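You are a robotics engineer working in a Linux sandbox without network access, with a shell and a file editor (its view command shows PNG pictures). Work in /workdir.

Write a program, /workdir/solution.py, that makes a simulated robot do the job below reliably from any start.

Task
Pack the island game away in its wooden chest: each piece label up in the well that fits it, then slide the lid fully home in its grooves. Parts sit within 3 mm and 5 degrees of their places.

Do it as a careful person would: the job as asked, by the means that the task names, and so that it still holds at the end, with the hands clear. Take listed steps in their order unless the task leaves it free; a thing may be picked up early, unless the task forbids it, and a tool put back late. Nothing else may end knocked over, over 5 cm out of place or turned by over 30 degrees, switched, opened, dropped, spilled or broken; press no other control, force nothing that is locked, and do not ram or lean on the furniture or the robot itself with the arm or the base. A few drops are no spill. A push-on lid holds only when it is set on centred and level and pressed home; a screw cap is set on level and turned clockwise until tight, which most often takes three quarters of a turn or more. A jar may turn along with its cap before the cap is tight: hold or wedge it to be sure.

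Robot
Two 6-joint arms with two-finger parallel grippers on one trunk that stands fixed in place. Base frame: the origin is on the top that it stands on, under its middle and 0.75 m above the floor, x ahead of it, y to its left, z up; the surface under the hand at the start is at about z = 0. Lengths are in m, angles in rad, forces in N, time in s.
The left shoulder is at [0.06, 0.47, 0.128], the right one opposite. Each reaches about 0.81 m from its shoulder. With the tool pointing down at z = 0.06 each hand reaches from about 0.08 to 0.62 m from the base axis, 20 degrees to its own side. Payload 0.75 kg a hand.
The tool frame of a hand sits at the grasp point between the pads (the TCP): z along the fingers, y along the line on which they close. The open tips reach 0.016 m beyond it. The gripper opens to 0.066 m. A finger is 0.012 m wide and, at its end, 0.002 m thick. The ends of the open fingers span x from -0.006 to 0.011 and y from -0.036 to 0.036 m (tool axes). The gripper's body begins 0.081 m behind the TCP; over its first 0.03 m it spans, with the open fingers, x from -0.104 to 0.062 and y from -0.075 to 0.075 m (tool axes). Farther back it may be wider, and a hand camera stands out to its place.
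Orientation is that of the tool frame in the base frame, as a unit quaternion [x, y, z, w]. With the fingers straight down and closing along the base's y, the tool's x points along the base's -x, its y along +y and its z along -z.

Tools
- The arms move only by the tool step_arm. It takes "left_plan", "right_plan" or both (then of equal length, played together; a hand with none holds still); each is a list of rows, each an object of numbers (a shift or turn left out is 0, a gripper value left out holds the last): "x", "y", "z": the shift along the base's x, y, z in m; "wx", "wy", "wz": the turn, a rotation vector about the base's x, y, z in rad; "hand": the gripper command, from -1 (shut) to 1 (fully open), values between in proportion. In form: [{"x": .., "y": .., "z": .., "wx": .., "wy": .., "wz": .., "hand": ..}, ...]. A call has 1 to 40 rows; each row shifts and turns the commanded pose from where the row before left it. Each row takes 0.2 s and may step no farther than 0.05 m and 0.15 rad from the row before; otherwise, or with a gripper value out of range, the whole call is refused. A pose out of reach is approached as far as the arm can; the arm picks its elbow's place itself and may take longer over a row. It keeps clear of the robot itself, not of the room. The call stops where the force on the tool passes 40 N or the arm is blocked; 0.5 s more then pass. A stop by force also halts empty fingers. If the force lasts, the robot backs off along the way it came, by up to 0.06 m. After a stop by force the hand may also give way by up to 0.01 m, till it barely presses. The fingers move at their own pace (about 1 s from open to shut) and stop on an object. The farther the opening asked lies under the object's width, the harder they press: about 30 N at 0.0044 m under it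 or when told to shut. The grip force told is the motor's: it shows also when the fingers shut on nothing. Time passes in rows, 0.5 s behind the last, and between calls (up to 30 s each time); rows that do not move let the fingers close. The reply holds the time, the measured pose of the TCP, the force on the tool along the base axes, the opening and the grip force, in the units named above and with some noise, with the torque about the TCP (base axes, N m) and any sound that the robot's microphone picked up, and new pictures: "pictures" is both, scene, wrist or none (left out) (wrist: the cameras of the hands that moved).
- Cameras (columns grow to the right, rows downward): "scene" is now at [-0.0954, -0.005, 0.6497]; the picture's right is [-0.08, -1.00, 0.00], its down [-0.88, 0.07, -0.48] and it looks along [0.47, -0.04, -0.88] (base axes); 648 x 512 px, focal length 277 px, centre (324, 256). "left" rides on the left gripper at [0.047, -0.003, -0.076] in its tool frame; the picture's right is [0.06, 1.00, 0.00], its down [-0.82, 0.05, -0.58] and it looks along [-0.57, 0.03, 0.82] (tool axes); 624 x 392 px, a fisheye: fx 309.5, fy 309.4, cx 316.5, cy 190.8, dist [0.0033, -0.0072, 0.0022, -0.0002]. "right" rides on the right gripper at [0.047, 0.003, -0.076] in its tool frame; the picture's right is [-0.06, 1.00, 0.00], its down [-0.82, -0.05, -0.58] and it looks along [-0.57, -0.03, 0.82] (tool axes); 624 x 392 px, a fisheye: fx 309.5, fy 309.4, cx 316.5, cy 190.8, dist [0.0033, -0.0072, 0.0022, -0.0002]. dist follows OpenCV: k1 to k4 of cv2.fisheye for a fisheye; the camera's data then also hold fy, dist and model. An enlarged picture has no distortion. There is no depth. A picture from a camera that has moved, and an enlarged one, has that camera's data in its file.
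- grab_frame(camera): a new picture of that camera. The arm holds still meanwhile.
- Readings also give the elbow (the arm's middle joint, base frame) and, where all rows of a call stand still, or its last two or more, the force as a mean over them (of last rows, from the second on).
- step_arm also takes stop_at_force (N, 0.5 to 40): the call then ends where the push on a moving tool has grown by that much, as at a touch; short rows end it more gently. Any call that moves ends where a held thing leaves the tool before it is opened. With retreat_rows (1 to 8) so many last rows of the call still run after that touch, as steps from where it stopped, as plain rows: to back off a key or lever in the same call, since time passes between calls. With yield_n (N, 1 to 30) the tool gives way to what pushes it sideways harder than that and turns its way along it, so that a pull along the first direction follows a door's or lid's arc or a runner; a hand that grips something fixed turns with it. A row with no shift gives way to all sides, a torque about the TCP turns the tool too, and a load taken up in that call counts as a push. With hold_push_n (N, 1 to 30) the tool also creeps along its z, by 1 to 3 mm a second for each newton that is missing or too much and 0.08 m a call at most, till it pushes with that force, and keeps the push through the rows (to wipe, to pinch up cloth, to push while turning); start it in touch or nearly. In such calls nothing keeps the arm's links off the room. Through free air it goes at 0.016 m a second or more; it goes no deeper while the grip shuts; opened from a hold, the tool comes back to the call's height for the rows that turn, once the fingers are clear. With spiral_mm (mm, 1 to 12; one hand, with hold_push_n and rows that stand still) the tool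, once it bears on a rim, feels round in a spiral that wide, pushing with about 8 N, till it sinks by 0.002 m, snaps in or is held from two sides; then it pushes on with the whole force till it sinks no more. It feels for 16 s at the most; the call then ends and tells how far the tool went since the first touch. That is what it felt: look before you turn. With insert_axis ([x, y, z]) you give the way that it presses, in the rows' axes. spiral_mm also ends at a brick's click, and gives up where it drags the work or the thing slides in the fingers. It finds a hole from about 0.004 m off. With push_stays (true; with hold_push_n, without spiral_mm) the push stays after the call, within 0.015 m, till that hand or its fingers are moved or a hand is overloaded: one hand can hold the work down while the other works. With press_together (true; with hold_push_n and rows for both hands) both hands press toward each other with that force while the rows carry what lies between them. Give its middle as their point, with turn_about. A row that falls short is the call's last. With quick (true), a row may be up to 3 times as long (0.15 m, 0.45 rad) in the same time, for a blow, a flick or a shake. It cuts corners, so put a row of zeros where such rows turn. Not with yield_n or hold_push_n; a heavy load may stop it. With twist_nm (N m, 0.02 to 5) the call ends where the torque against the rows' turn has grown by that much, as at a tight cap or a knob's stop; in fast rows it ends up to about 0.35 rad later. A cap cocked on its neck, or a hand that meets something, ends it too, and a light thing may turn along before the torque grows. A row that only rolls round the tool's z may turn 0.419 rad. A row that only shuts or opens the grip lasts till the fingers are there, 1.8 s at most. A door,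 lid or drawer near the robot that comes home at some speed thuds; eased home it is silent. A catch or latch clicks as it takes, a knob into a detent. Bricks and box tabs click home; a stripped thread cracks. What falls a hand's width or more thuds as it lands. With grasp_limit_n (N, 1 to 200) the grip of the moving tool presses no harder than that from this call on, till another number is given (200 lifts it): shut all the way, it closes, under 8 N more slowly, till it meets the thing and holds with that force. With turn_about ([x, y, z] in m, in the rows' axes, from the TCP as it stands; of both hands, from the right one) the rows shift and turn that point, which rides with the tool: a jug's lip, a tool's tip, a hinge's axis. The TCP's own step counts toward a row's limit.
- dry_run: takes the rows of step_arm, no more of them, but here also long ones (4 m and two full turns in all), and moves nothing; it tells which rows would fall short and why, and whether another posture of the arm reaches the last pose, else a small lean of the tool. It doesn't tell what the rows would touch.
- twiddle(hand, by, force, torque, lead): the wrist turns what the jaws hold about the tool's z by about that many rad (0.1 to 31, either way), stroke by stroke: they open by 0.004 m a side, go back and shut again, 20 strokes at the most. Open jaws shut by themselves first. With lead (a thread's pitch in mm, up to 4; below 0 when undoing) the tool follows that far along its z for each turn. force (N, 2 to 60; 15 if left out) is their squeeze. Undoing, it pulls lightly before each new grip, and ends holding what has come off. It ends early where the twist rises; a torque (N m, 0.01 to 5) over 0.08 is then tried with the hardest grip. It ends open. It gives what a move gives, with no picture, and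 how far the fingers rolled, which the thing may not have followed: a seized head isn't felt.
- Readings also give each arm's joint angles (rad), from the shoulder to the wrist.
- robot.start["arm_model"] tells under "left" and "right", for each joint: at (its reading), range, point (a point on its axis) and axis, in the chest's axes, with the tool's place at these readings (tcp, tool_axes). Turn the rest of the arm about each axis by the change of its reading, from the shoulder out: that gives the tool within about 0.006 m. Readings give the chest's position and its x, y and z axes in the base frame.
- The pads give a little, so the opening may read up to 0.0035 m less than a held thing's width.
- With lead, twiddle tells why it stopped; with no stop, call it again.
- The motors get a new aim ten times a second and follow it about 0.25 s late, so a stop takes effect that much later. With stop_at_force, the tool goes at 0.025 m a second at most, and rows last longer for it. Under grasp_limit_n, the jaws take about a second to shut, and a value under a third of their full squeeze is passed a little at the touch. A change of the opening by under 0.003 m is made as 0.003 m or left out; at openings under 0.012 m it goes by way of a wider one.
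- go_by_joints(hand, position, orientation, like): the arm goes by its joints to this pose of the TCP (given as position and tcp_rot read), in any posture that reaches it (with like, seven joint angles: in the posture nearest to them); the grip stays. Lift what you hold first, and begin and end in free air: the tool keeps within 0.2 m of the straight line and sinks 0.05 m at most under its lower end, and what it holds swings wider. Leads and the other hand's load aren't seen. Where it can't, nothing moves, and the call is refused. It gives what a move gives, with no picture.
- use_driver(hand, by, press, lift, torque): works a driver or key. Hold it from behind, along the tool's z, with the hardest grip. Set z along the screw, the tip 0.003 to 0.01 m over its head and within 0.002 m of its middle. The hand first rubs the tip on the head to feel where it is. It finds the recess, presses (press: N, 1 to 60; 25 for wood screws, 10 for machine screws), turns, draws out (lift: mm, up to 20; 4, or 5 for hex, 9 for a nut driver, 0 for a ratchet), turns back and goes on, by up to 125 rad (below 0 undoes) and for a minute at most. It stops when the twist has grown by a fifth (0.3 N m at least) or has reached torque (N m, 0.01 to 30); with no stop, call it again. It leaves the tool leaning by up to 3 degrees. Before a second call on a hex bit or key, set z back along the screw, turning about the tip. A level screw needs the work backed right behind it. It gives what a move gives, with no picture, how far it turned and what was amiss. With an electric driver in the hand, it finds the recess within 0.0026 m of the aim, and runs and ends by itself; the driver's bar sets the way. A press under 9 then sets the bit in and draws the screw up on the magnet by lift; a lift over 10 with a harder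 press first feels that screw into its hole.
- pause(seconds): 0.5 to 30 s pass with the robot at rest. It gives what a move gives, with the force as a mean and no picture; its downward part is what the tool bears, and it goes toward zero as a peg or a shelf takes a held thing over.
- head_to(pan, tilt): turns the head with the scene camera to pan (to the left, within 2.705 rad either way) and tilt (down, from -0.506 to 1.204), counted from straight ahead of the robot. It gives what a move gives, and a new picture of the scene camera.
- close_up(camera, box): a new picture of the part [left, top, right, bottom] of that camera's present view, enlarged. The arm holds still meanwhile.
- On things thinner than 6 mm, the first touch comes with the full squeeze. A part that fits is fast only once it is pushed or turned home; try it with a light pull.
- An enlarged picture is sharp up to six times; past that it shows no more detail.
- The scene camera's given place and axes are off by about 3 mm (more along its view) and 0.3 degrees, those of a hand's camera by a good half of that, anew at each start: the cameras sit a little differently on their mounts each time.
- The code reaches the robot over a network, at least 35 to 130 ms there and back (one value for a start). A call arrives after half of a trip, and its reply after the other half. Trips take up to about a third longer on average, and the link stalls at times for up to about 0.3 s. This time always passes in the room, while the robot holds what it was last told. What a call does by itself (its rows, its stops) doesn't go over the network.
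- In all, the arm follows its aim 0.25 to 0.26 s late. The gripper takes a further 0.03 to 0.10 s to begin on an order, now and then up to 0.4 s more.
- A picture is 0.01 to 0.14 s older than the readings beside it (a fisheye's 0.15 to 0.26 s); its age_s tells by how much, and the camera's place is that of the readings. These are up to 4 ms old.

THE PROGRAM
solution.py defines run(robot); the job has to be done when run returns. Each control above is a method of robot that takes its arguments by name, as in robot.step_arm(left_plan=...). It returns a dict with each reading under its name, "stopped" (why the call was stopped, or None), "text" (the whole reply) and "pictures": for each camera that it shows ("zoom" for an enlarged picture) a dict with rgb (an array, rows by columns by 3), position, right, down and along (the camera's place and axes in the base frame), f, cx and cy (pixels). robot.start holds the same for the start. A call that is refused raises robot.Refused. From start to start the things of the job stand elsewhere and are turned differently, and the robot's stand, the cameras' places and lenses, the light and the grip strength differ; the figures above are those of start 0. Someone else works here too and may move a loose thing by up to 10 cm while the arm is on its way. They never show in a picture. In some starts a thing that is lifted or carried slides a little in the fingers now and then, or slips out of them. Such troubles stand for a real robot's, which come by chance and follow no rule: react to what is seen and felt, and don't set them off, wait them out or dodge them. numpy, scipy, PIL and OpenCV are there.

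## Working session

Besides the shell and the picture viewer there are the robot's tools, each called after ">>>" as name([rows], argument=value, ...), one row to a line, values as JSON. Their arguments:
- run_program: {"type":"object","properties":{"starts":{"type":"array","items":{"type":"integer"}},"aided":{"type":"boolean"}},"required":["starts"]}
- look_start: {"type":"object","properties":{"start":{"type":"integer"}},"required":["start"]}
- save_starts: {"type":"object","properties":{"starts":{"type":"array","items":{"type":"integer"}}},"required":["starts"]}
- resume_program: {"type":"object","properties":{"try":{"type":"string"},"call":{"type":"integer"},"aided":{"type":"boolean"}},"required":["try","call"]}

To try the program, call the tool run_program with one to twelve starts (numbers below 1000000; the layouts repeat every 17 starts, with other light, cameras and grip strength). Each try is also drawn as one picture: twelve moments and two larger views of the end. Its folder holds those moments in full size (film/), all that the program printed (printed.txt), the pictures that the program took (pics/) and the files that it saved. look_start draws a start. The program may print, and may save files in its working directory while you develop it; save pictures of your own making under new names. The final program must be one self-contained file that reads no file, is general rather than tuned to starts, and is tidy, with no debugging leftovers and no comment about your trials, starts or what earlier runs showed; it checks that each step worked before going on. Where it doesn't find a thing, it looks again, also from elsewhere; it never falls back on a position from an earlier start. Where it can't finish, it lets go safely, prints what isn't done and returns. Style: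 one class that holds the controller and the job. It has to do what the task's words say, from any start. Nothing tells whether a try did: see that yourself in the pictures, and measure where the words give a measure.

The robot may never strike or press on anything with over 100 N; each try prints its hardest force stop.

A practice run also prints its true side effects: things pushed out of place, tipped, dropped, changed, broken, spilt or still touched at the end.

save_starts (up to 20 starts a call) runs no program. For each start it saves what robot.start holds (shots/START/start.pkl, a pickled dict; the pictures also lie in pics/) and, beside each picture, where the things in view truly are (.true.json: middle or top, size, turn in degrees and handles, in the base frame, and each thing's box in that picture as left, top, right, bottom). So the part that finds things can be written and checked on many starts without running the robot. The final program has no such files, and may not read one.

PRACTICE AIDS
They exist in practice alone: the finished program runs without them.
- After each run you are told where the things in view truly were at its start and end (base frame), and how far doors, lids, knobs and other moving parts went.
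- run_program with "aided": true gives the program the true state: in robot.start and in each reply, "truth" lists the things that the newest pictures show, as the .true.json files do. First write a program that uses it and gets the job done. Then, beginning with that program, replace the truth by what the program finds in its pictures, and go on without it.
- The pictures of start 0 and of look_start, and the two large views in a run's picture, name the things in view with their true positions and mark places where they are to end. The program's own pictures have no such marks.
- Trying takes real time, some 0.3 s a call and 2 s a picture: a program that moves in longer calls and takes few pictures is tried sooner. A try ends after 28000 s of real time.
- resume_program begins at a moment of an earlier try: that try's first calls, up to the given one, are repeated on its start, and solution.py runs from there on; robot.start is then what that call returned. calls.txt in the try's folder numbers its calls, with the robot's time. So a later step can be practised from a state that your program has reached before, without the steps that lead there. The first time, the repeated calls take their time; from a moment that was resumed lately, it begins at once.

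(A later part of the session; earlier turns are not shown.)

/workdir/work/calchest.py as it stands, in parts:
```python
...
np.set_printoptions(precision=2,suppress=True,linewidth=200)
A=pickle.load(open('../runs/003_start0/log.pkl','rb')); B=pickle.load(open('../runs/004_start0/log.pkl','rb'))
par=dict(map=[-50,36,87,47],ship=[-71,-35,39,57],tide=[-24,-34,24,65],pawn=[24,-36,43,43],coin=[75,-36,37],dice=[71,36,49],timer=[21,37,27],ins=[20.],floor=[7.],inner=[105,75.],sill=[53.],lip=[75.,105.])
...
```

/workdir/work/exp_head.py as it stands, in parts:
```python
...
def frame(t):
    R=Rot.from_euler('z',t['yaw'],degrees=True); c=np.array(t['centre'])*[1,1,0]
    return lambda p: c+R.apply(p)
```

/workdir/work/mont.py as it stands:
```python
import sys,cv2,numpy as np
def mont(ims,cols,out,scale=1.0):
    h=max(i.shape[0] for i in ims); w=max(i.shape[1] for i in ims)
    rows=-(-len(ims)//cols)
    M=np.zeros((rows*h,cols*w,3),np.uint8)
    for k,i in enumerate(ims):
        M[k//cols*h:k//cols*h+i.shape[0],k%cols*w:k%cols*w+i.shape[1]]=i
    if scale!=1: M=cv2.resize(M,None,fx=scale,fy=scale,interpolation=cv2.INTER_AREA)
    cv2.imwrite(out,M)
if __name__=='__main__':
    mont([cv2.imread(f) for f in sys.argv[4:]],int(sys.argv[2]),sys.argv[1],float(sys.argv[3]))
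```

View /workdir/work/a.png

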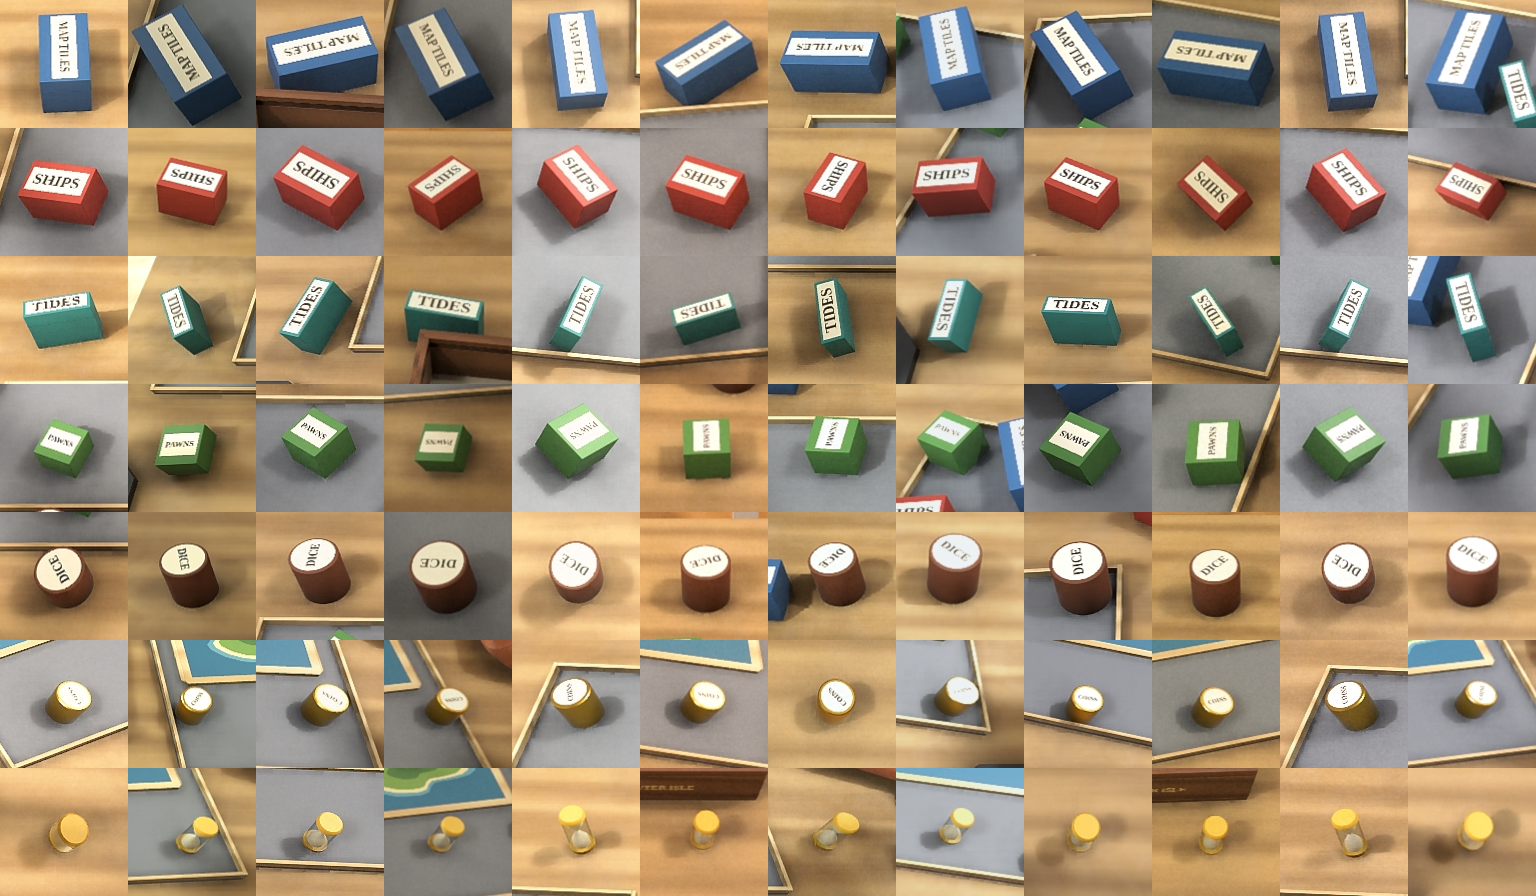

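```bash
mkdir -p /workdir/src && cd /workdir/src && cat > p1_geometry.py <<'E'
"""Packs the island game into its chest and slides the lid home."""
import itertools
from types import SimpleNamespace as Record

import cv2
import numpy as np
from scipy.spatial import ConvexHull
from scipy.spatial.transform import Rotation

MM = 1e-3
DEG = np.pi / 180
UP = np.array([0.0, 0.0, 1.0])


# ---------------------------------------------------------------- poses

def pose(rotation=np.eye(3), position=(0, 0, 0)):
    T = np.eye(4)
    T[:3, :3], T[:3, 3] = rotation, position
    return T


def shift(x, y, z):
    return pose(position=(x, y, z))


def turn(axis, angle):
    """Pose turned about the x (0), y (1) or z (2) axis."""
    T, a, b = np.eye(4), (axis + 1) % 3, (axis + 2) % 3
    T[a, a] = T[b, b] = np.cos(angle)
    T[b, a], T[a, b] = np.sin(angle), -np.sin(angle)
    return T


def inverse(T):
    return pose(T[:3, :3].T, -T[:3, :3].T @ T[:3, 3])


def apply(T, points):
    return np.asarray(points) @ T[:3, :3].T + T[:3, 3]


def twist(v):
    """Pose (or stack of poses) from a shift followed by a rotation vector."""
    v = np.asarray(v, float)
    T = np.zeros(v.shape[:-1] + (4, 4))
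    T[..., :3, :3] = Rotation.from_rotvec(v[..., 3:]).as_matrix()
    T[..., :3, 3], T[..., 3, 3] = v[..., :3], 1
    return T


def untwist(T):
    return np.r_[T[:3, 3], Rotation.from_matrix(T[:3, :3]).as_rotvec()]


def difference(target, start):
    """Shift and rotation vector, in base axes, that lead from one pose to another."""
    return np.r_[target[:3, 3] - start[:3, 3],
                 Rotation.from_matrix(target[:3, :3] @ start[:3, :3].T).as_rotvec()]


def unit(v):
    return v / (np.linalg.norm(v, axis=-1, keepdims=True) + 1e-12)


def angle_between(a, b):
    return np.arccos(np.clip(a @ b, -1, 1))


E
cat > p2_shapes.py <<'E'
# ---------------------------------------------------------------- shapes

COLOURS = ("white", "blue", "sea", "teal", "green", "red", "brown", "yellow")


def rectangle(length, width):
    return np.array([(-1, -1), (1, -1), (1, 1), (-1, 1)]) * (length / 2, width / 2)


def circle(diameter, sides=48):
    a = np.arange(sides) * 2 * np.pi / sides
    return np.c_[np.cos(a), np.sin(a)] * diameter / 2


def figure(size):
    return rectangle(*size) if len(size) == 2 else circle(*size)


def at_height(polygon, z):
    return np.c_[polygon, np.full(len(polygon), z)]


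def edge(a, b, face, beyond, colour, step, crease=False):
    """Samples along an edge (given in mm) of a face, which lies on its left.

    Columns: point, direction, normal of the face, normal of the face beyond the edge,
    colour, and whether it also shows when both faces are in view.
    """
    n = max(1, int(np.linalg.norm(b - a) / step))
    points = a + (np.arange(n)[:, None] + 0.5) / n * (b - a)
    rest = np.r_[unit(b - a), face, beyond, COLOURS.index(colour), crease]
    return np.c_[points * MM, np.tile(rest, (n, 1))]


def sides(polygon, z):
    """Start, end and outward normal of each side of an anticlockwise polygon."""
    corners = at_height(polygon, z)
    ends = np.roll(corners, -1, axis=0)
    return list(zip(corners, ends, unit(np.cross(ends - corners, UP))))


def mark(polygon, z, colour, step):
    return [edge(a, b, UP, -UP, colour, step) for a, b, _ in sides(polygon, z)]


def prism(polygon, bottom, top, colour, step):
    edges, walls, drop = [], sides(polygon, top), UP * (top - bottom)
    for (a, b, n), (_, _, m) in zip(walls, walls[1:] + walls[:1]):
        for p, q, other in ((a, b, UP), (b - drop, a - drop, -UP)):
            edges += [edge(p, q, other, n, colour, step), edge(q, p, n, other, colour, step)]
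        if top - bottom > 2 * step:
            edges += [edge(b - drop, b, n, m, colour, step), edge(b, b - drop, m, n, colour, step)]
    return edges


def hollow(polygon, floor, top, step):
    edges, drop = [], UP * (top - floor)
    for a, b, n in sides(polygon, top):
        edges += [edge(b, a, UP, -n, "white", step, crease=True),
                  edge(a - drop, b - drop, -n, n, "white", step)]
    return edges


def solid(polygon, bottom, top):
    """Upright convex block (given in mm) as its corners and its bounding planes."""
    polygon = polygon[::3] if len(polygon) > 16 else polygon
    corners = np.r_[at_height(polygon, bottom), at_height(polygon, top)] * MM
    return Record(corners=corners, planes=np.unique(ConvexHull(corners).equations.round(6), axis=0))


def make_shape(edges, solids, colour, **more):
    table = np.vstack(edges)
    corners = np.vstack([s.corners for s in solids])
    low, high = corners.min(0), corners.max(0)
    return Record(points=table[:, :3], along=table[:, 3:6], face=table[:, 6:9], beyond=table[:, 9:12],
                  colours=table[:, 12].astype(int), crease=table[:, 13] > 0, solids=solids,
                  colour=COLOURS.index(colour), corners=corners, size=high - low, middle=(low + high) / 2,
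                  **more)


# name: outline, height, label, colour, place of its well in the chest (x, y, turn in degrees)
PIECES = {
    "ship box": ((54, 36), 36, (49, 21), "red", (-72, -33, 90)),
    "pawn box": ((40, 40), 34, (35, 23), "green", (21, -34, 0)),
    "coin tin": ((34,), 32, (29,), "yellow", (73, -34, 0)),
    "map tile box": ((84, 44), 40, (78, 24), "blue", (-50, 37, 0)),
    "dice cup": ((46,), 43, (41,), "brown", (70, 36, 0)),
    "tide card box": ((62, 21), 44, (56, 16), "teal", (-26, -31, 90)),
    "sand timer": ((24,), 44, None, "yellow", (20, 38, 0)),
}
WELL_FLOOR, INSERT_TOP, SILL_TOP, WALL_TOP = 6, 20, 52.6, 64
WELL_PLAY = 1.6


def piece_shape(outline, height, label, colour, well):
    polygon = figure(outline)
    if label:
        edges = prism(polygon, 0, height, colour, 4) + mark(figure(label), height, "white", 3)
    else:
        edges = prism(polygon, height - 4, height, colour, 4) + prism(polygon, 0, 4, colour, 4)
    seat = shift(well[0] * MM, well[1] * MM, WELL_FLOOR * MM) @ turn(2, well[2] * DEG)
    return make_shape(edges, [solid(polygon, 0, height)], colour, round=len(outline) == 1,
                      labelled=bool(label), seat=seat)


def chest_shape():
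    """The chest stands on z = 0 and takes its lid from the +x end."""
    walls = np.array([(113, 83), (-113, 83), (-113, -83), (113, -83),
                      (113, -75), (-105, -75), (-105, 75), (113, 75)])
    sill, inside = rectangle(8, 150) + (109, 0), rectangle(210, 150)
    edges = prism(walls, 0, WALL_TOP, "brown", 8) + prism(sill, 0, SILL_TOP, "brown", 8)
    edges += mark(inside, INSERT_TOP, "white", 6)
    for outline, _, _, _, (x, y, angle) in PIECES.values():
        polygon = figure(np.add(outline, WELL_PLAY))
        polygon = polygon[::2] if len(outline) == 1 else polygon @ turn(2, angle * DEG)[:2, :2].T
        edges += hollow(polygon + (x, y), WELL_FLOOR, INSERT_TOP, 5)
    solids = [solid(rectangle(226, 8) + (0, y), 0, WALL_TOP) for y in (-79, 79)]
    solids += [solid(rectangle(8, 166) - (109, 0), 0, WALL_TOP), solid(sill, 0, SILL_TOP),
               solid(inside, 0, WELL_FLOOR)]
    return make_shape(edges, solids, "brown", round=False)


def lid_shape():
    plate = rectangle(221, 156)
    edges = mark(rectangle(200, 136), 5, "sea", 5) + prism(circle(20, 24), 19, 24, "brown", 4)
    return make_shape(edges, [solid(plate, 0, 5), solid(circle(20), 5, 24)], "sea", round=False)


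E
cat > p3_vision.py <<'E'
# ---------------------------------------------------------------- seeing

def colour_maps(rgb):
    """How well each pixel agrees with each of COLOURS, from 0 to 1."""
    smooth = cv2.GaussianBlur(rgb, (0, 0), 0.8) + 8
    u, v = np.log(smooth[..., 0] / smooth[..., 1]), np.log(smooth[..., 1] / smooth[..., 2])
    hue, depth = np.arctan2(v, u) / DEG, np.hypot(u, v)

    def near(middle, width, full):
        return np.exp(-(((hue - middle + 180) % 360 - 180) / width) ** 4) * np.minimum(depth / full, 1) ** 2

    white = 2 * smooth.min(2) / 255
    yellow = np.clip((v - 1.5 * u) / 0.6, 0, 1) * near(80, 25, 0.1)
    return np.stack([white, near(-135, 30, 0.45), near(-165, 35, 0.4), near(170, 28, 0.5), near(118, 25, 0.5),
                     near(8, 16, 0.7), near(30, 19, 0.4), yellow]).astype(np.float32)


def make_view(picture):
    rgb = picture["rgb"].astype(np.float32)
    axes = Rotation.from_matrix(np.array([picture["right"], picture["down"], picture["along"]]).T)
    return Record(lens=picture, rgb=rgb, maps=colour_maps(rgb), clear=np.ones(rgb.shape[:2], np.uint8),
                  pose=pose(axes.as_matrix(), picture["position"]))


def project(view, points):
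    """Pixels of points given in the camera's frame."""
    lens, x, y, z = view.lens, points[..., 0], points[..., 1], points[..., 2]
    if lens.get("model") == "fisheye":
        r = np.hypot(x, y) + 1e-9
        t = np.arctan2(r, z)
        scale = t * np.polyval([*lens["dist"][::-1], 1], t * t) / r
    else:
        scale = 1 / np.maximum(z, 1e-3)
    return np.stack([lens["cx"] - 0.5 + lens["f"] * scale * x,
                     lens["cy"] - 0.5 + lens.get("fy", lens["f"]) * scale * y], -1)


def pixel_index(view, uv):
    """Nearest row and column, and whether they show the room."""
    height, width = view.clear.shape
    column = np.clip(uv[..., 0] + 0.5, 0, width - 1).astype(int)
    row = np.clip(uv[..., 1] + 0.5, 0, height - 1).astype(int)
    inside = (column > 2) & (column < width - 3) & (row > 2) & (row < height - 3)
    return row, column, inside & (view.clear[row, column] > 0)


def hidden(eye, points, blocks):
    """Which points have one of the convex blocks (bounding planes) between them and the eye."""
    result = np.zeros(len(points), bool)
    for planes in blocks:
        start = planes[:, :3] @ eye + planes[:, 3] + 0.3 * MM
        slope = (points - eye) @ planes[:, :3].T + 1e-12
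        t = -start / slope
        result |= np.where(slope < 0, t, 0).max(1).clip(0) < np.where(slope > 0, t, 1).min(1).clip(None, 1)
    return result


def showing(shape, eyes, rows=slice(None)):
    """For each eye (in the shape's frame), which edge samples make a line in the picture."""
    points, face, beyond = shape.points[rows], shape.face[rows], shape.beyond[rows]
    front = eyes @ face.T > (points * face).sum(1)
    other = eyes @ beyond.T - (points * beyond).sum(1)
    wide = other > 0.2 * np.linalg.norm(eyes, axis=1)[:, None]
    return front & ((other < 0) | (wide & shape.crease[rows]))


def trace(view, points, along):
    """Pixels of edge samples (camera frame) and the picture directions toward their faces."""
    uv = project(view, points)
    tangent = unit(project(view, points + along * 0.1 * MM) - uv)
    return uv, tangent[:, ::-1] * (1, -1)


def contrast(view, shape, poses, spread, rows):
    """Mean colour step across the shape's edges, for a stack of poses in the camera's frame."""
    R, p = poses[:, :3, :3], poses[:, :3, 3]
    k, i = np.nonzero(showing(shape, -np.einsum("kji,kj->ki", R, p), rows))
    i = rows[i]
    points = np.einsum("kij,kj->ki", R[k], shape.points[i]) + p[k]
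    uv, inward = trace(view, points, np.einsum("kij,kj->ki", R[k], shape.along[i]))
    inward *= np.maximum(spread * view.lens["f"] / np.linalg.norm(points, axis=1), 1)[:, None]
    row_in, column_in, seen_in = pixel_index(view, uv + inward)
    row_out, column_out, seen_out = pixel_index(view, uv - inward)
    seen = seen_in & seen_out
    step = view.maps[shape.colours[i], row_in, column_in] - view.maps[shape.colours[i], row_out, column_out]
    total = np.bincount(k, np.clip(step, -0.7, 0.7) * seen, len(poses))
    return total / (np.bincount(k, 0.8 * seen + 0.2, len(poses)) + 1)


def thinned(rows, count):
    return np.random.default_rng(0).permutation(rows)[:count]


def search(view, shape, guess, covariance, blocks):
    """Pose of best contrast among those that the covariance allows around a guess."""
    rng = np.random.default_rng(0)
    rows = np.arange(len(shape.points))
    rows = thinned(rows[~hidden(inverse(guess)[:3, 3], shape.points, blocks)], 400)
    root = np.linalg.cholesky(covariance)
    best = np.zeros((1, 6))
    for count, width, spread in ((1200, 1.2, 5), (500, 0.5, 4), (400, 0.3, 3), (300, 0.15, 2), (300, 0.08, 1.5)):
        trial = np.r_[best, best[rng.integers(len(best), size=count)] + width * rng.normal(size=(count, 6))]
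        score = contrast(view, shape, guess @ twist(trial @ root.T), spread * MM, rows)
        best = trial[np.argsort(0.001 * (trial ** 2).sum(1) - score)[:count // 50]]
    return guess @ twist(root @ best[0])


def find_edges(view, uv, inward, colours, reach):
    """Offset (pixels, inward) of the likeliest colour edge at each sample, and whether it is a clear one."""
    offsets = np.arange(-reach - 2, reach + 2.01, 0.5)
    line = uv[:, None] + inward[:, None] * offsets[:, None]
    aside = (inward[:, ::-1] * (1, -1))[:, None]
    profile = sum(cv2.remap(view.rgb, (line + k * aside).astype(np.float32), None, cv2.INTER_CUBIC,
                            borderMode=cv2.BORDER_REPLICATE) for k in (-1, 0, 1)) / 3
    slope = np.linalg.norm(profile[:, 2:] - profile[:, :-2], axis=2)
    before, here, after = slope[:, 2:-4], slope[:, 3:-3], slope[:, 4:-2]
    row, column, _ = pixel_index(view, line)
    agreement = view.maps[colours[:, None], row, column]
    step = agreement[:, 8:] - agreement[:, :-8]
    offsets = offsets[4:-4]
    score = ((here > before) & (here >= after)) * np.sqrt(here) * (0.2 + np.clip(step / 0.15, 0, 1))
    score *= np.exp(-(offsets / reach) ** 2)
    best = np.arange(len(uv)), score.argmax(1)
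    a, b, c = before[best], here[best], after[best]
    peak = offsets[best[1]] + 0.25 * (a - c) / np.minimum(a - 2 * b + c, -1e-6)
    return np.where(score[best] > 0, peak, 0), (score[best] > 0) & (b > 5) & (step[best] > 0.04)


def refine(view, shape, T, guess, covariance, blocks):
    """Fits the shape's edges from pose T on, held loosely to the guess; None if too little shows."""
    prior = np.linalg.inv(covariance)
    nudges = twist(np.eye(6) * 1e-5)
    for reach in (5, 4, 3, 2, 2):
        eye = inverse(T)[:3, 3]
        rows = np.flatnonzero(showing(shape, eye[None])[0])
        rows = rows[~hidden(eye, shape.points[rows], blocks)]
        uv, inward = trace(view, apply(T, shape.points[rows]), shape.along[rows] @ T[:3, :3].T)
        seen = pixel_index(view, uv)[2]
        rows, uv, inward = rows[seen], uv[seen], inward[seen]
        if len(rows) < 12:
            return None
        offset, clear = find_edges(view, uv, inward, shape.colours[rows], reach)
        J = np.stack([((project(view, apply(T @ nudge, shape.points[rows])) - uv) * inward).sum(1) / 1e-5
                      for nudge in nudges], 1)
        away, step = untwist(inverse(guess) @ T), np.zeros(6)
        for scale in (reach / 2, reach / 4, reach / 4):
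            weight = clear / (1 + ((offset - J @ step) / scale) ** 2) ** 2 / 0.3 ** 2 / max(1, len(rows) / 40)
            information = J.T @ (J * weight[:, None])
            step = np.linalg.solve(information + prior, J.T @ (weight * offset) - prior @ away)
        T = T @ twist(step)
    good = clear & (abs(offset - J @ step) < 0.8)
    return Record(pose=T, information=information, support=good.sum() / (len(rows) + 5), rows=rows, good=good,
                  contrast=contrast(view, shape, T[None], 1.5 * MM, rows)[0])


E
cd /workdir && cat > work/lib.py <<'E'
import glob,sys,pickle,time
src=''.join(open(f).read() for f in sorted(glob.glob('/workdir/src/p*.py')))
exec(compile(src,'all.py','exec'))
open('/tmp/all.py','w').write(src)
sys.path.insert(0,'/workdir/work')
from mont import mont
np.set_printoptions(precision=2,suppress=True,linewidth=200)
def draw(view,shape,f,im=None):
    if im is None: im=view.lens['rgb'][:,:,::-1].copy()
    for u,g in zip(project(view,apply(f.pose,shape.points[f.rows])),f.good):
        cv2.circle(im,(int(round(u[0]*16)),int(round(u[1]*16))),16,(0,255,0) if g else (0,0,255),-1,cv2.LINE_AA,4)
    return im
TN={'chest':'wooden game chest','lid':'sliding lid'}
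def truth_pose(truth,name):
    t=[t for t in truth if t['name']==TN.get(name,name)][0]
    y=t['yaw']+(90 if name in('ship box','tide card box') else 0)
    return shift(t['centre'][0],t['centre'][1],t['foot_top_z'][0])@turn(2,y*DEG)
E
cat > work/t1.py <<'E'
from lib import *
S={n:piece_shape(*v) for n,v in PIECES.items()}; S['chest']=chest_shape(); S['lid']=lid_shape()
print({n:len(s.points) for n,s in S.items()})
ims={n:[] for n in S}; col={n:[] for n in S}
for d in sorted(glob.glob('../runs/007_*')):
    L=pickle.load(open(d+'/log.pkl','rb')); V=[make_view(r['pictures']['zoom']) for t,r in L if t=='tile']
    out=[]
    for n,s in S.items():
        T=truth_pose(L[-1][1],n)
        def margin(v):
            uv=project(v,apply(inverse(v.pose)@T,s.middle)); return min(uv[0],648-uv[0],uv[1],512-uv[1])
        v=max(V,key=margin); g=inverse(v.pose)@T
        C=np.diag([6*MM,6*MM,3*MM,.5*DEG,.5*DEG,3*DEG if n!='pawn box' else 40*DEG])**2
        bl=[b.planes for b in s.solids] if n in('chest','lid') else []
        f=refine(v,s,search(v,s,g,C,bl),g,C,bl)
        out.append('%.2f/%.2f'%(f.support,f.contrast))
        uv=project(v,apply(f.pose,s.middle))
        ims[n].append(cv2.getRectSubPix(draw(v,s,f),(128,128) if n in PIECES else (384,300),tuple(uv)))
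    print(d[-2:],out)
mont([i for n in PIECES for i in ims[n]],12,'a.png')
mont([i for n in ('chest','lid') for i in ims[n][:4]],4,'b.png')
E
cd work && time python3 t1.py
```

```text
{'ship box': 294, 'pawn box': 260, 'coin tin': 1008, 'map tile box': 404, 'dice cup': 1200, 'tide card box': 294, 'sand timer': 384, 'chest': 1496, 'lid': 230}
17 ['0.77/0.69', '0.93/0.68', '0.66/0.37', '0.74/0.55', '0.87/0.65', '0.78/0.42', '0.68/0.38', '0.70/0.32', '0.85/0.58']
19 ['0.81/0.42', '0.94/0.67', '0.75/0.38', '0.74/0.56', '0.80/0.48', '0.83/0.33', '0.77/0.37', '0.74/0.36', '0.87/0.59']
21 ['0.81/0.69', '0.89/0.68', '0.68/0.41', '0.78/0.49', '0.86/0.60', '0.82/0.46', '0.79/0.34', '0.73/0.38', '0.90/0.57']
24 ['0.60/0.36', '0.95/0.59', '0.75/0.43', '0.71/0.47', '0.83/0.62', '0.65/0.38', '0.67/0.32', '0.71/0.33', '0.88/0.40']
26 ['0.70/0.60', '0.90/0.55', '0.63/0.38', '0.77/0.40', '0.93/0.66', '0.84/0.50', '0.59/0.40', '0.71/0.33', '0.84/0.50']
27 ['0.58/0.64', '0.84/0.56', '0.39/0.32', '0.71/0.35', '0.68/0.52', '0.82/0.45', '0.61/0.44', '0.74/0.35', '0.84/0.28']
28 ['0.61/0.50', '0.89/0.66', '0.81/0.45', '0.76/0.44', '0.84/0.51', '0.84/0.47', '0.62/0.35', '0.70/0.33', '0.83/0.58']
29 ['0.70/0.60', '0.80/0.58', '0.50/0.20', '0.73/0.57', '0.76/0.53', '0.89/0.46', '0.74/0.30', '0.72/0.33', '0.86/0.56']
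31 ['0.67/0.58', '0.93/0.68', '0.61/0.37', '0.66/0.63', '0.88/0.59', '0.81/0.49', '0.73/0.42', '0.71/0.30', '0.87/0.55']
32 ['0.65/0.47', '0.82/0.65', '0.57/0.36', '0.58/0.53', '0.72/0.41', '0.79/0.51', '0.50/0.47', '0.71/0.32', '0.87/0.37']
43 ['0.67/0.60', '0.79/0.53', '0.58/0.35', '0.73/0.42', '0.89/0.66', '0.85/0.53', '0.42/0.44', '0.71/0.34', '0.86/0.48']
56 ['0.78/0.54', '0.92/0.63', '0.62/0.29', '0.85/0.59', '0.87/0.57', '0.80/0.57', '0.59/0.40', '0.72/0.32', '0.88/0.56']
real	0m25.428s
user	0m33.855s
sys	0m0.302s
```

View /workdir/work/a.png

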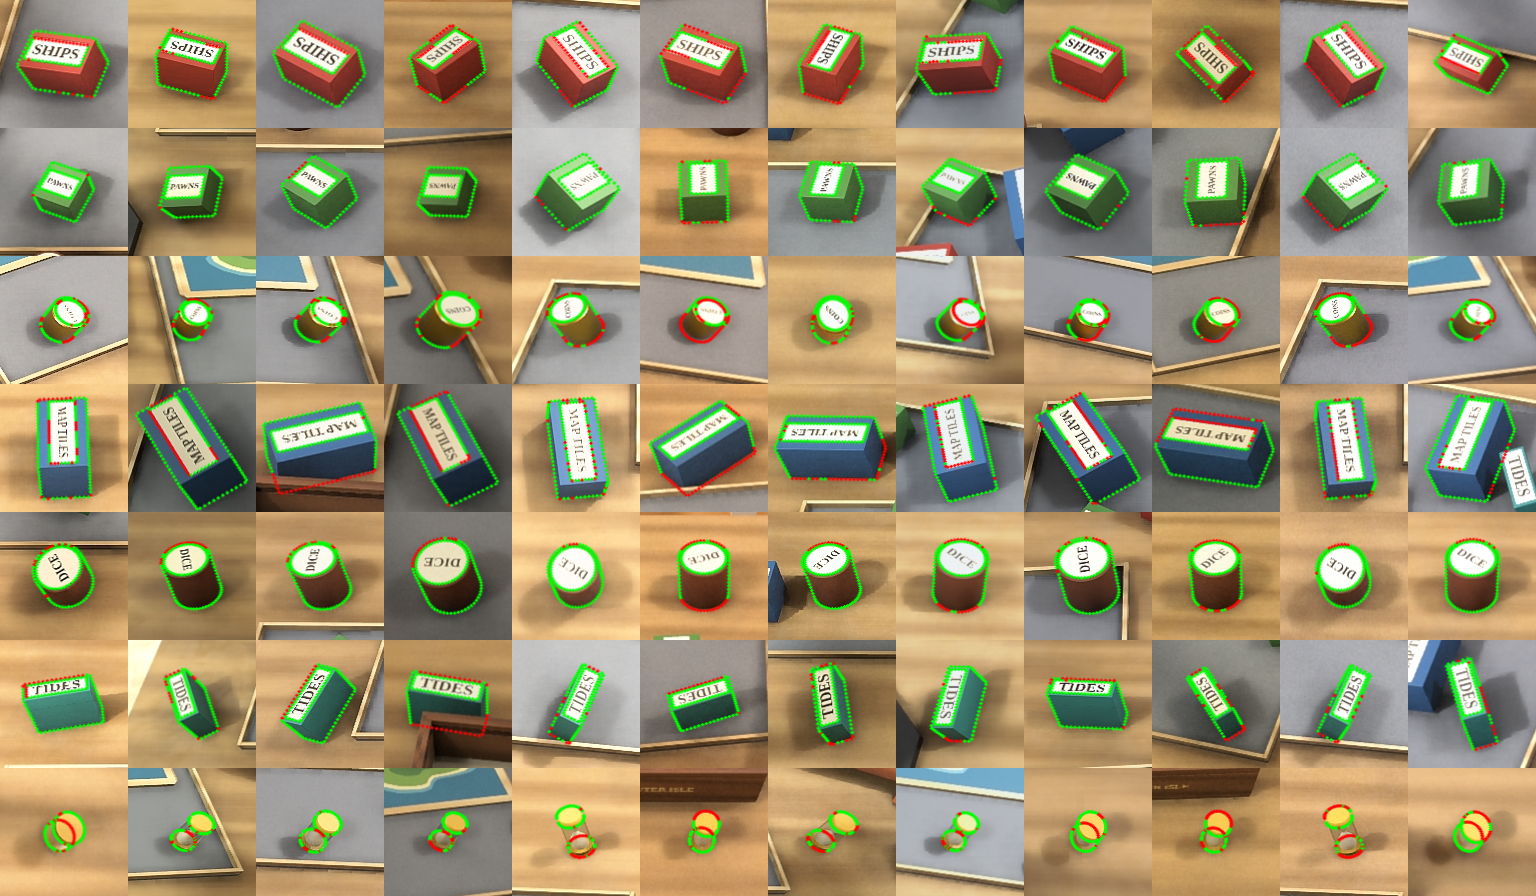

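View /workdir/work/b.png

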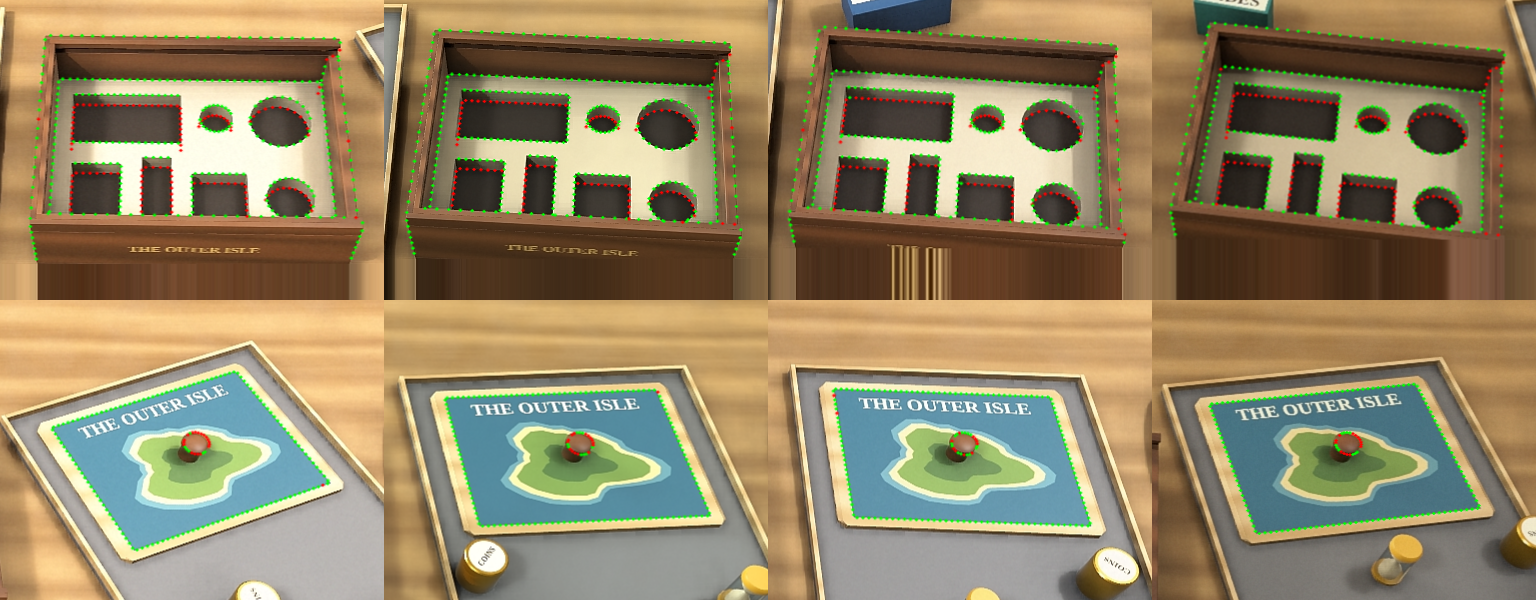

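```bash
cd /workdir && python3 - <<'E'
s=open('src/p2_shapes.py').read()
s=s.replace('edge(a - drop, b - drop, -n, n, "white", step)]','edge(b - drop, a - drop, -n, n, "white", step)]')
s=s.replace('''        edges = prism(polygon, height - 4, height, colour, 4) + prism(polygon, 0, 4, colour, 4)
''','''        edges = prism(polygon, 0, height, colour, height)
        edges += [edge(a, b, n, -n, colour, 4) for a, b, n in sides(polygon, height - 4)]
''')
open('src/p2_shapes.py','w').write(s)
E
cat > work/t2.py <<'E'
from lib import *
S={n:piece_shape(*v) for n,v in PIECES.items()}; S['chest']=chest_shape(); S['lid']=lid_shape()
obs={n:[] for n in S}
def dofit(v,n,T,C):
    s=S[n]; g=inverse(v.pose)@T; bl=[b.planes for b in s.solids] if n in('chest','lid') else []
    return refine(v,s,search(v,s,g,C,bl),g,C,bl)
for d in sorted(glob.glob('../runs/007_*')):
    L=pickle.load(open(d+'/log.pkl','rb')); V=[make_view(r['pictures']['zoom']) for t,r in L if t=='tile']
    for n,s in S.items():
        if n=='chest': continue
        T=truth_pose(L[-1][1],n)
        def margin(v):
            uv=project(v,apply(inverse(v.pose)@T,s.middle)); return min(uv[0],648-uv[0],uv[1],512-uv[1])
        v=max(V,key=margin)
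        C=np.diag([6*MM,6*MM,3*MM,.5*DEG,.5*DEG,3*DEG if n!='pawn box' else 40*DEG])**2
        obs[n].append((v,dofit(v,n,T,C),C))
L=pickle.load(open('../runs/004_start0/log.pkl','rb')); ims=[]
for tag,r in L:
    if tag.startswith('piece') and 'map' not in tag:
        n=tag[6:]; v=make_view(r['pictures']['zoom']); T=truth_pose(L[0][1]['truth'],n)
        C=np.diag([15*MM,15*MM,8*MM,3*DEG,3*DEG,5*DEG if n!='pawn box' else 40*DEG])**2
        f=dofit(v,n,T,C); C[3,3]=C[4,4]=(6*DEG)**2; s=S[n]; f=refine(v,s,f.pose,f.pose,C,[]); obs[n].insert(0,(v,f,C)); ims.append(draw(v,s,f)); print(n,f.support,f.contrast)
mont(ims,3,'a.png',0.8)
def calib(n,items):
    s=S[n]; m=np.cross(s.along,s.face); white=s.colours==(0 if n!='lid' else COLOURS.index('sea'))
    G=[]
    if s.round and s.labelled: G+=[m*white[:,None]]
    elif not s.round: G+=[m*(white&(m@a>0.9))[:,None] for a in ((1,0,0),(-1,0,0),(0,1,0),(0,-1,0))]
    if n=='lid':
        k=~white; rad=unit(s.points*[1,1,0]); G+=[rad*k[:,None],UP*(k&(s.points[:,2]>.022))[:,None],UP*(k&(s.points[:,2]<.022))[:,None],np.array([1,0,0.])*k[:,None],np.array([0,1,0.])*k[:,None]]
    elif n=='sand timer':
        G+=[UP*(abs(s.points[:,2]-.04)<.001)[:,None],(s.face+s.beyond)]
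    else: G+=[(s.face+s.beyond)*(~white)[:,None]*(abs((s.face*s.beyond).sum(1))<.5)[:,None]]
    A=np.eye(len(G))*(1/3.)**2; b=np.zeros(len(G))
    if n=='lid': A[0,0]+=1e4;A[1,1]+=1e4;A[0,1]-=1e4;A[1,0]-=1e4;A[2,2]+=1e4;A[3,3]+=1e4;A[2,3]-=1e4;A[3,2]-=1e4
    for v,f,C in items:
        T=f.pose; P=s.points[f.rows]; uv,inw=trace(v,apply(T,P),s.along[f.rows]@T[:3,:3].T)
        off,ok=find_edges(v,uv,inw,s.colours[f.rows],8 if len(v.rgb)==624 else 3)
        J=np.stack([((project(v,apply(T@nd,P))-uv)*inw).sum(1)/1e-5 for nd in twist(np.eye(6)*1e-5)]+[((project(v,apply(T,P+g[f.rows]*1e-5))-uv)*inw).sum(1)/1e-2 for g in G],1)
        pr=np.zeros((J.shape[1],)*2); pr[:6,:6]=np.linalg.inv(C); pr[6:,6:]=np.eye(len(G))*.1; x=np.zeros(J.shape[1])
        for sc in (4,2,1,.7,.5):
            w=ok/(1+((off-J@x)/sc)**2)**2; H=J.T@(J*w[:,None])+pr; g=J.T@(w*off); x=np.linalg.solve(H,g)
        K=H[6:,:6]@np.linalg.inv(H[:6,:6]); A+=H[6:,6:]-K@H[:6,6:]; b+=g[6:]-K@g[:6]
    return np.linalg.solve(A,b)
for n in S:
    if obs[n]: print(n,'scene',calib(n,obs[n][-12:]),'wrist',calib(n,obs[n][:-12]))
E
cd work && time python3 t2.py
```

```text
coin tin 0.29914529914529914 0.5942345430365706
sand timer 0.8767123287671232 0.5826541103314662
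ship box 0.6637168141592921 0.6935779698398135
pawn box 0.6185567010309279 0.6924731064868229
dice cup 0.3884297520661157 0.6229185305143657
tide card box 0.6902654867256637 0.6604788070971813
ship box scene [ 0.06 -0.18  0.7   0.83 -0.29] wrist [-0.82 -0.91  0.28  0.34 -0.56]
pawn box scene [-0.08 -0.09 -0.22 -0.16 -0.15] wrist [-0.61  0.1  -0.33 -0.15  0.16]
coin tin scene [ 0.38 -0.6 ] wrist [-0.14 -0.28]
map tile box scene [ 0.46  0.47 -0.62 -0.67 -0.21] wrist [0. 0. 0. 0. 0.]
dice cup scene [-0.01 -0.28] wrist [0.54 0.08]
tide card box scene [ 0.18  0.37  0.17  0.19 -0.23] wrist [-0.24 -0.2  -0.13 -0.01 -0.38]
sand timer scene [-0.32 -0.49] wrist [1.06 0.  ]
lid scene [-0.45 -0.45  0.37  0.37  0.4  -1.02  2.47 -0.9   0.17] wrist [0. 0. 0. 0. 0. 0. 0. 0. 0.]
real	0m24.646s
user	0m30.774s
sys	0m1.063s
```

View /workdir/work/a.png

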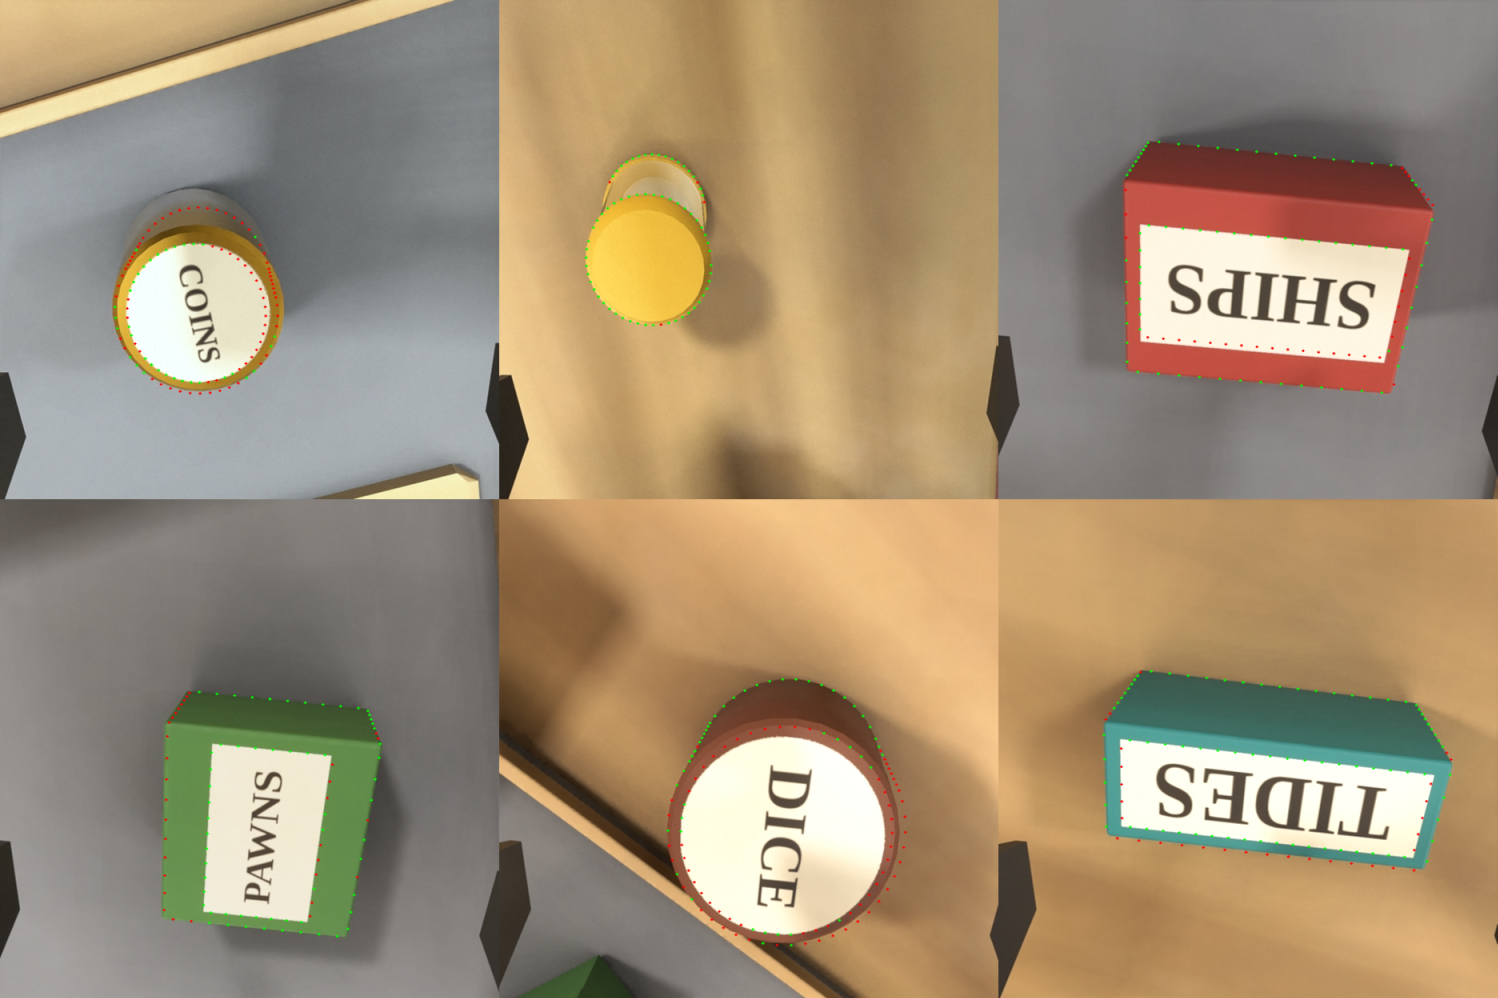

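```bash
cd /workdir && python3 - <<'E'
s=open('src/p2_shapes.py').read()
s=s.replace('(49, 21)','(49, 22)').replace('(35, 23)','(35, 22)').replace('(78, 24)','(79, 22)').replace('(56, 16)','(57, 16)')
open('src/p2_shapes.py','w').write(s)
s=open('src/p3_vision.py').read()
s=s.replace('''    for reach in (5, 4, 3, 2, 2):
''','''    first = np.clip(3 * MM * view.lens["f"] / np.linalg.norm(apply(T, shape.middle)), 4, 14)
    for reach in np.round(np.r_[first, np.geomspace(first, 2, 4), 2]):
''')
open('src/p3_vision.py','w').write(s)
s=open('work/t2.py').read()
s=s.replace("f=dofit(v,n,T,C); C[3,3]","f=dofit(v,n,T,C); f=dofit(v,n,v.pose@f.pose,np.diag([3*MM,3*MM,4*MM,3*DEG,3*DEG,3*DEG])**2); C[3,3]")
s=s.replace("    A=np.eye(len(G))","    if n!='lid' and s.labelled: G+=[UP*white[:,None]]\n    A=np.eye(len(G))")
s=s.replace("for d in sorted(glob.glob('../runs/007_*')):","for d in sorted(glob.glob('../runs/007_*'))[:0]:")
s=s.replace("print(n,'scene',calib(n,obs[n][-12:]),'wrist',calib(n,obs[n][:-12]))","print(n,calib(n,obs[n]))")
open('work/t2.py','w').write(s)
E
cd work && time python3 t2.py
```

```text
coin tin 0.2905982905982906 0.6932692189629261
sand timer 0.7586206896551724 0.67841653774182
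ship box 0.6017699115044248 0.6935779698398135
pawn box 0.6701030927835051 0.6924731064868229
dice cup 0.71900826446281 0.6899510588286057
tide card box 0.6956521739130435 0.6611854162839081
ship box [-0.99 -0.99 -0.24 -0.23 -0.71 -0.41]
pawn box [-0.64 -0.17  0.02  0.28 -0.02  0.08]
coin tin [ 0.02 -0.24 -0.74]
dice cup [-0.45 -0.05  1.69]
tide card box [-0.69 -0.64 -0.01 -0.09 -0.38 -0.27]
sand timer [0.   0.02]
real	0m2.617s
user	0m3.680s
sys	0m0.131s
```

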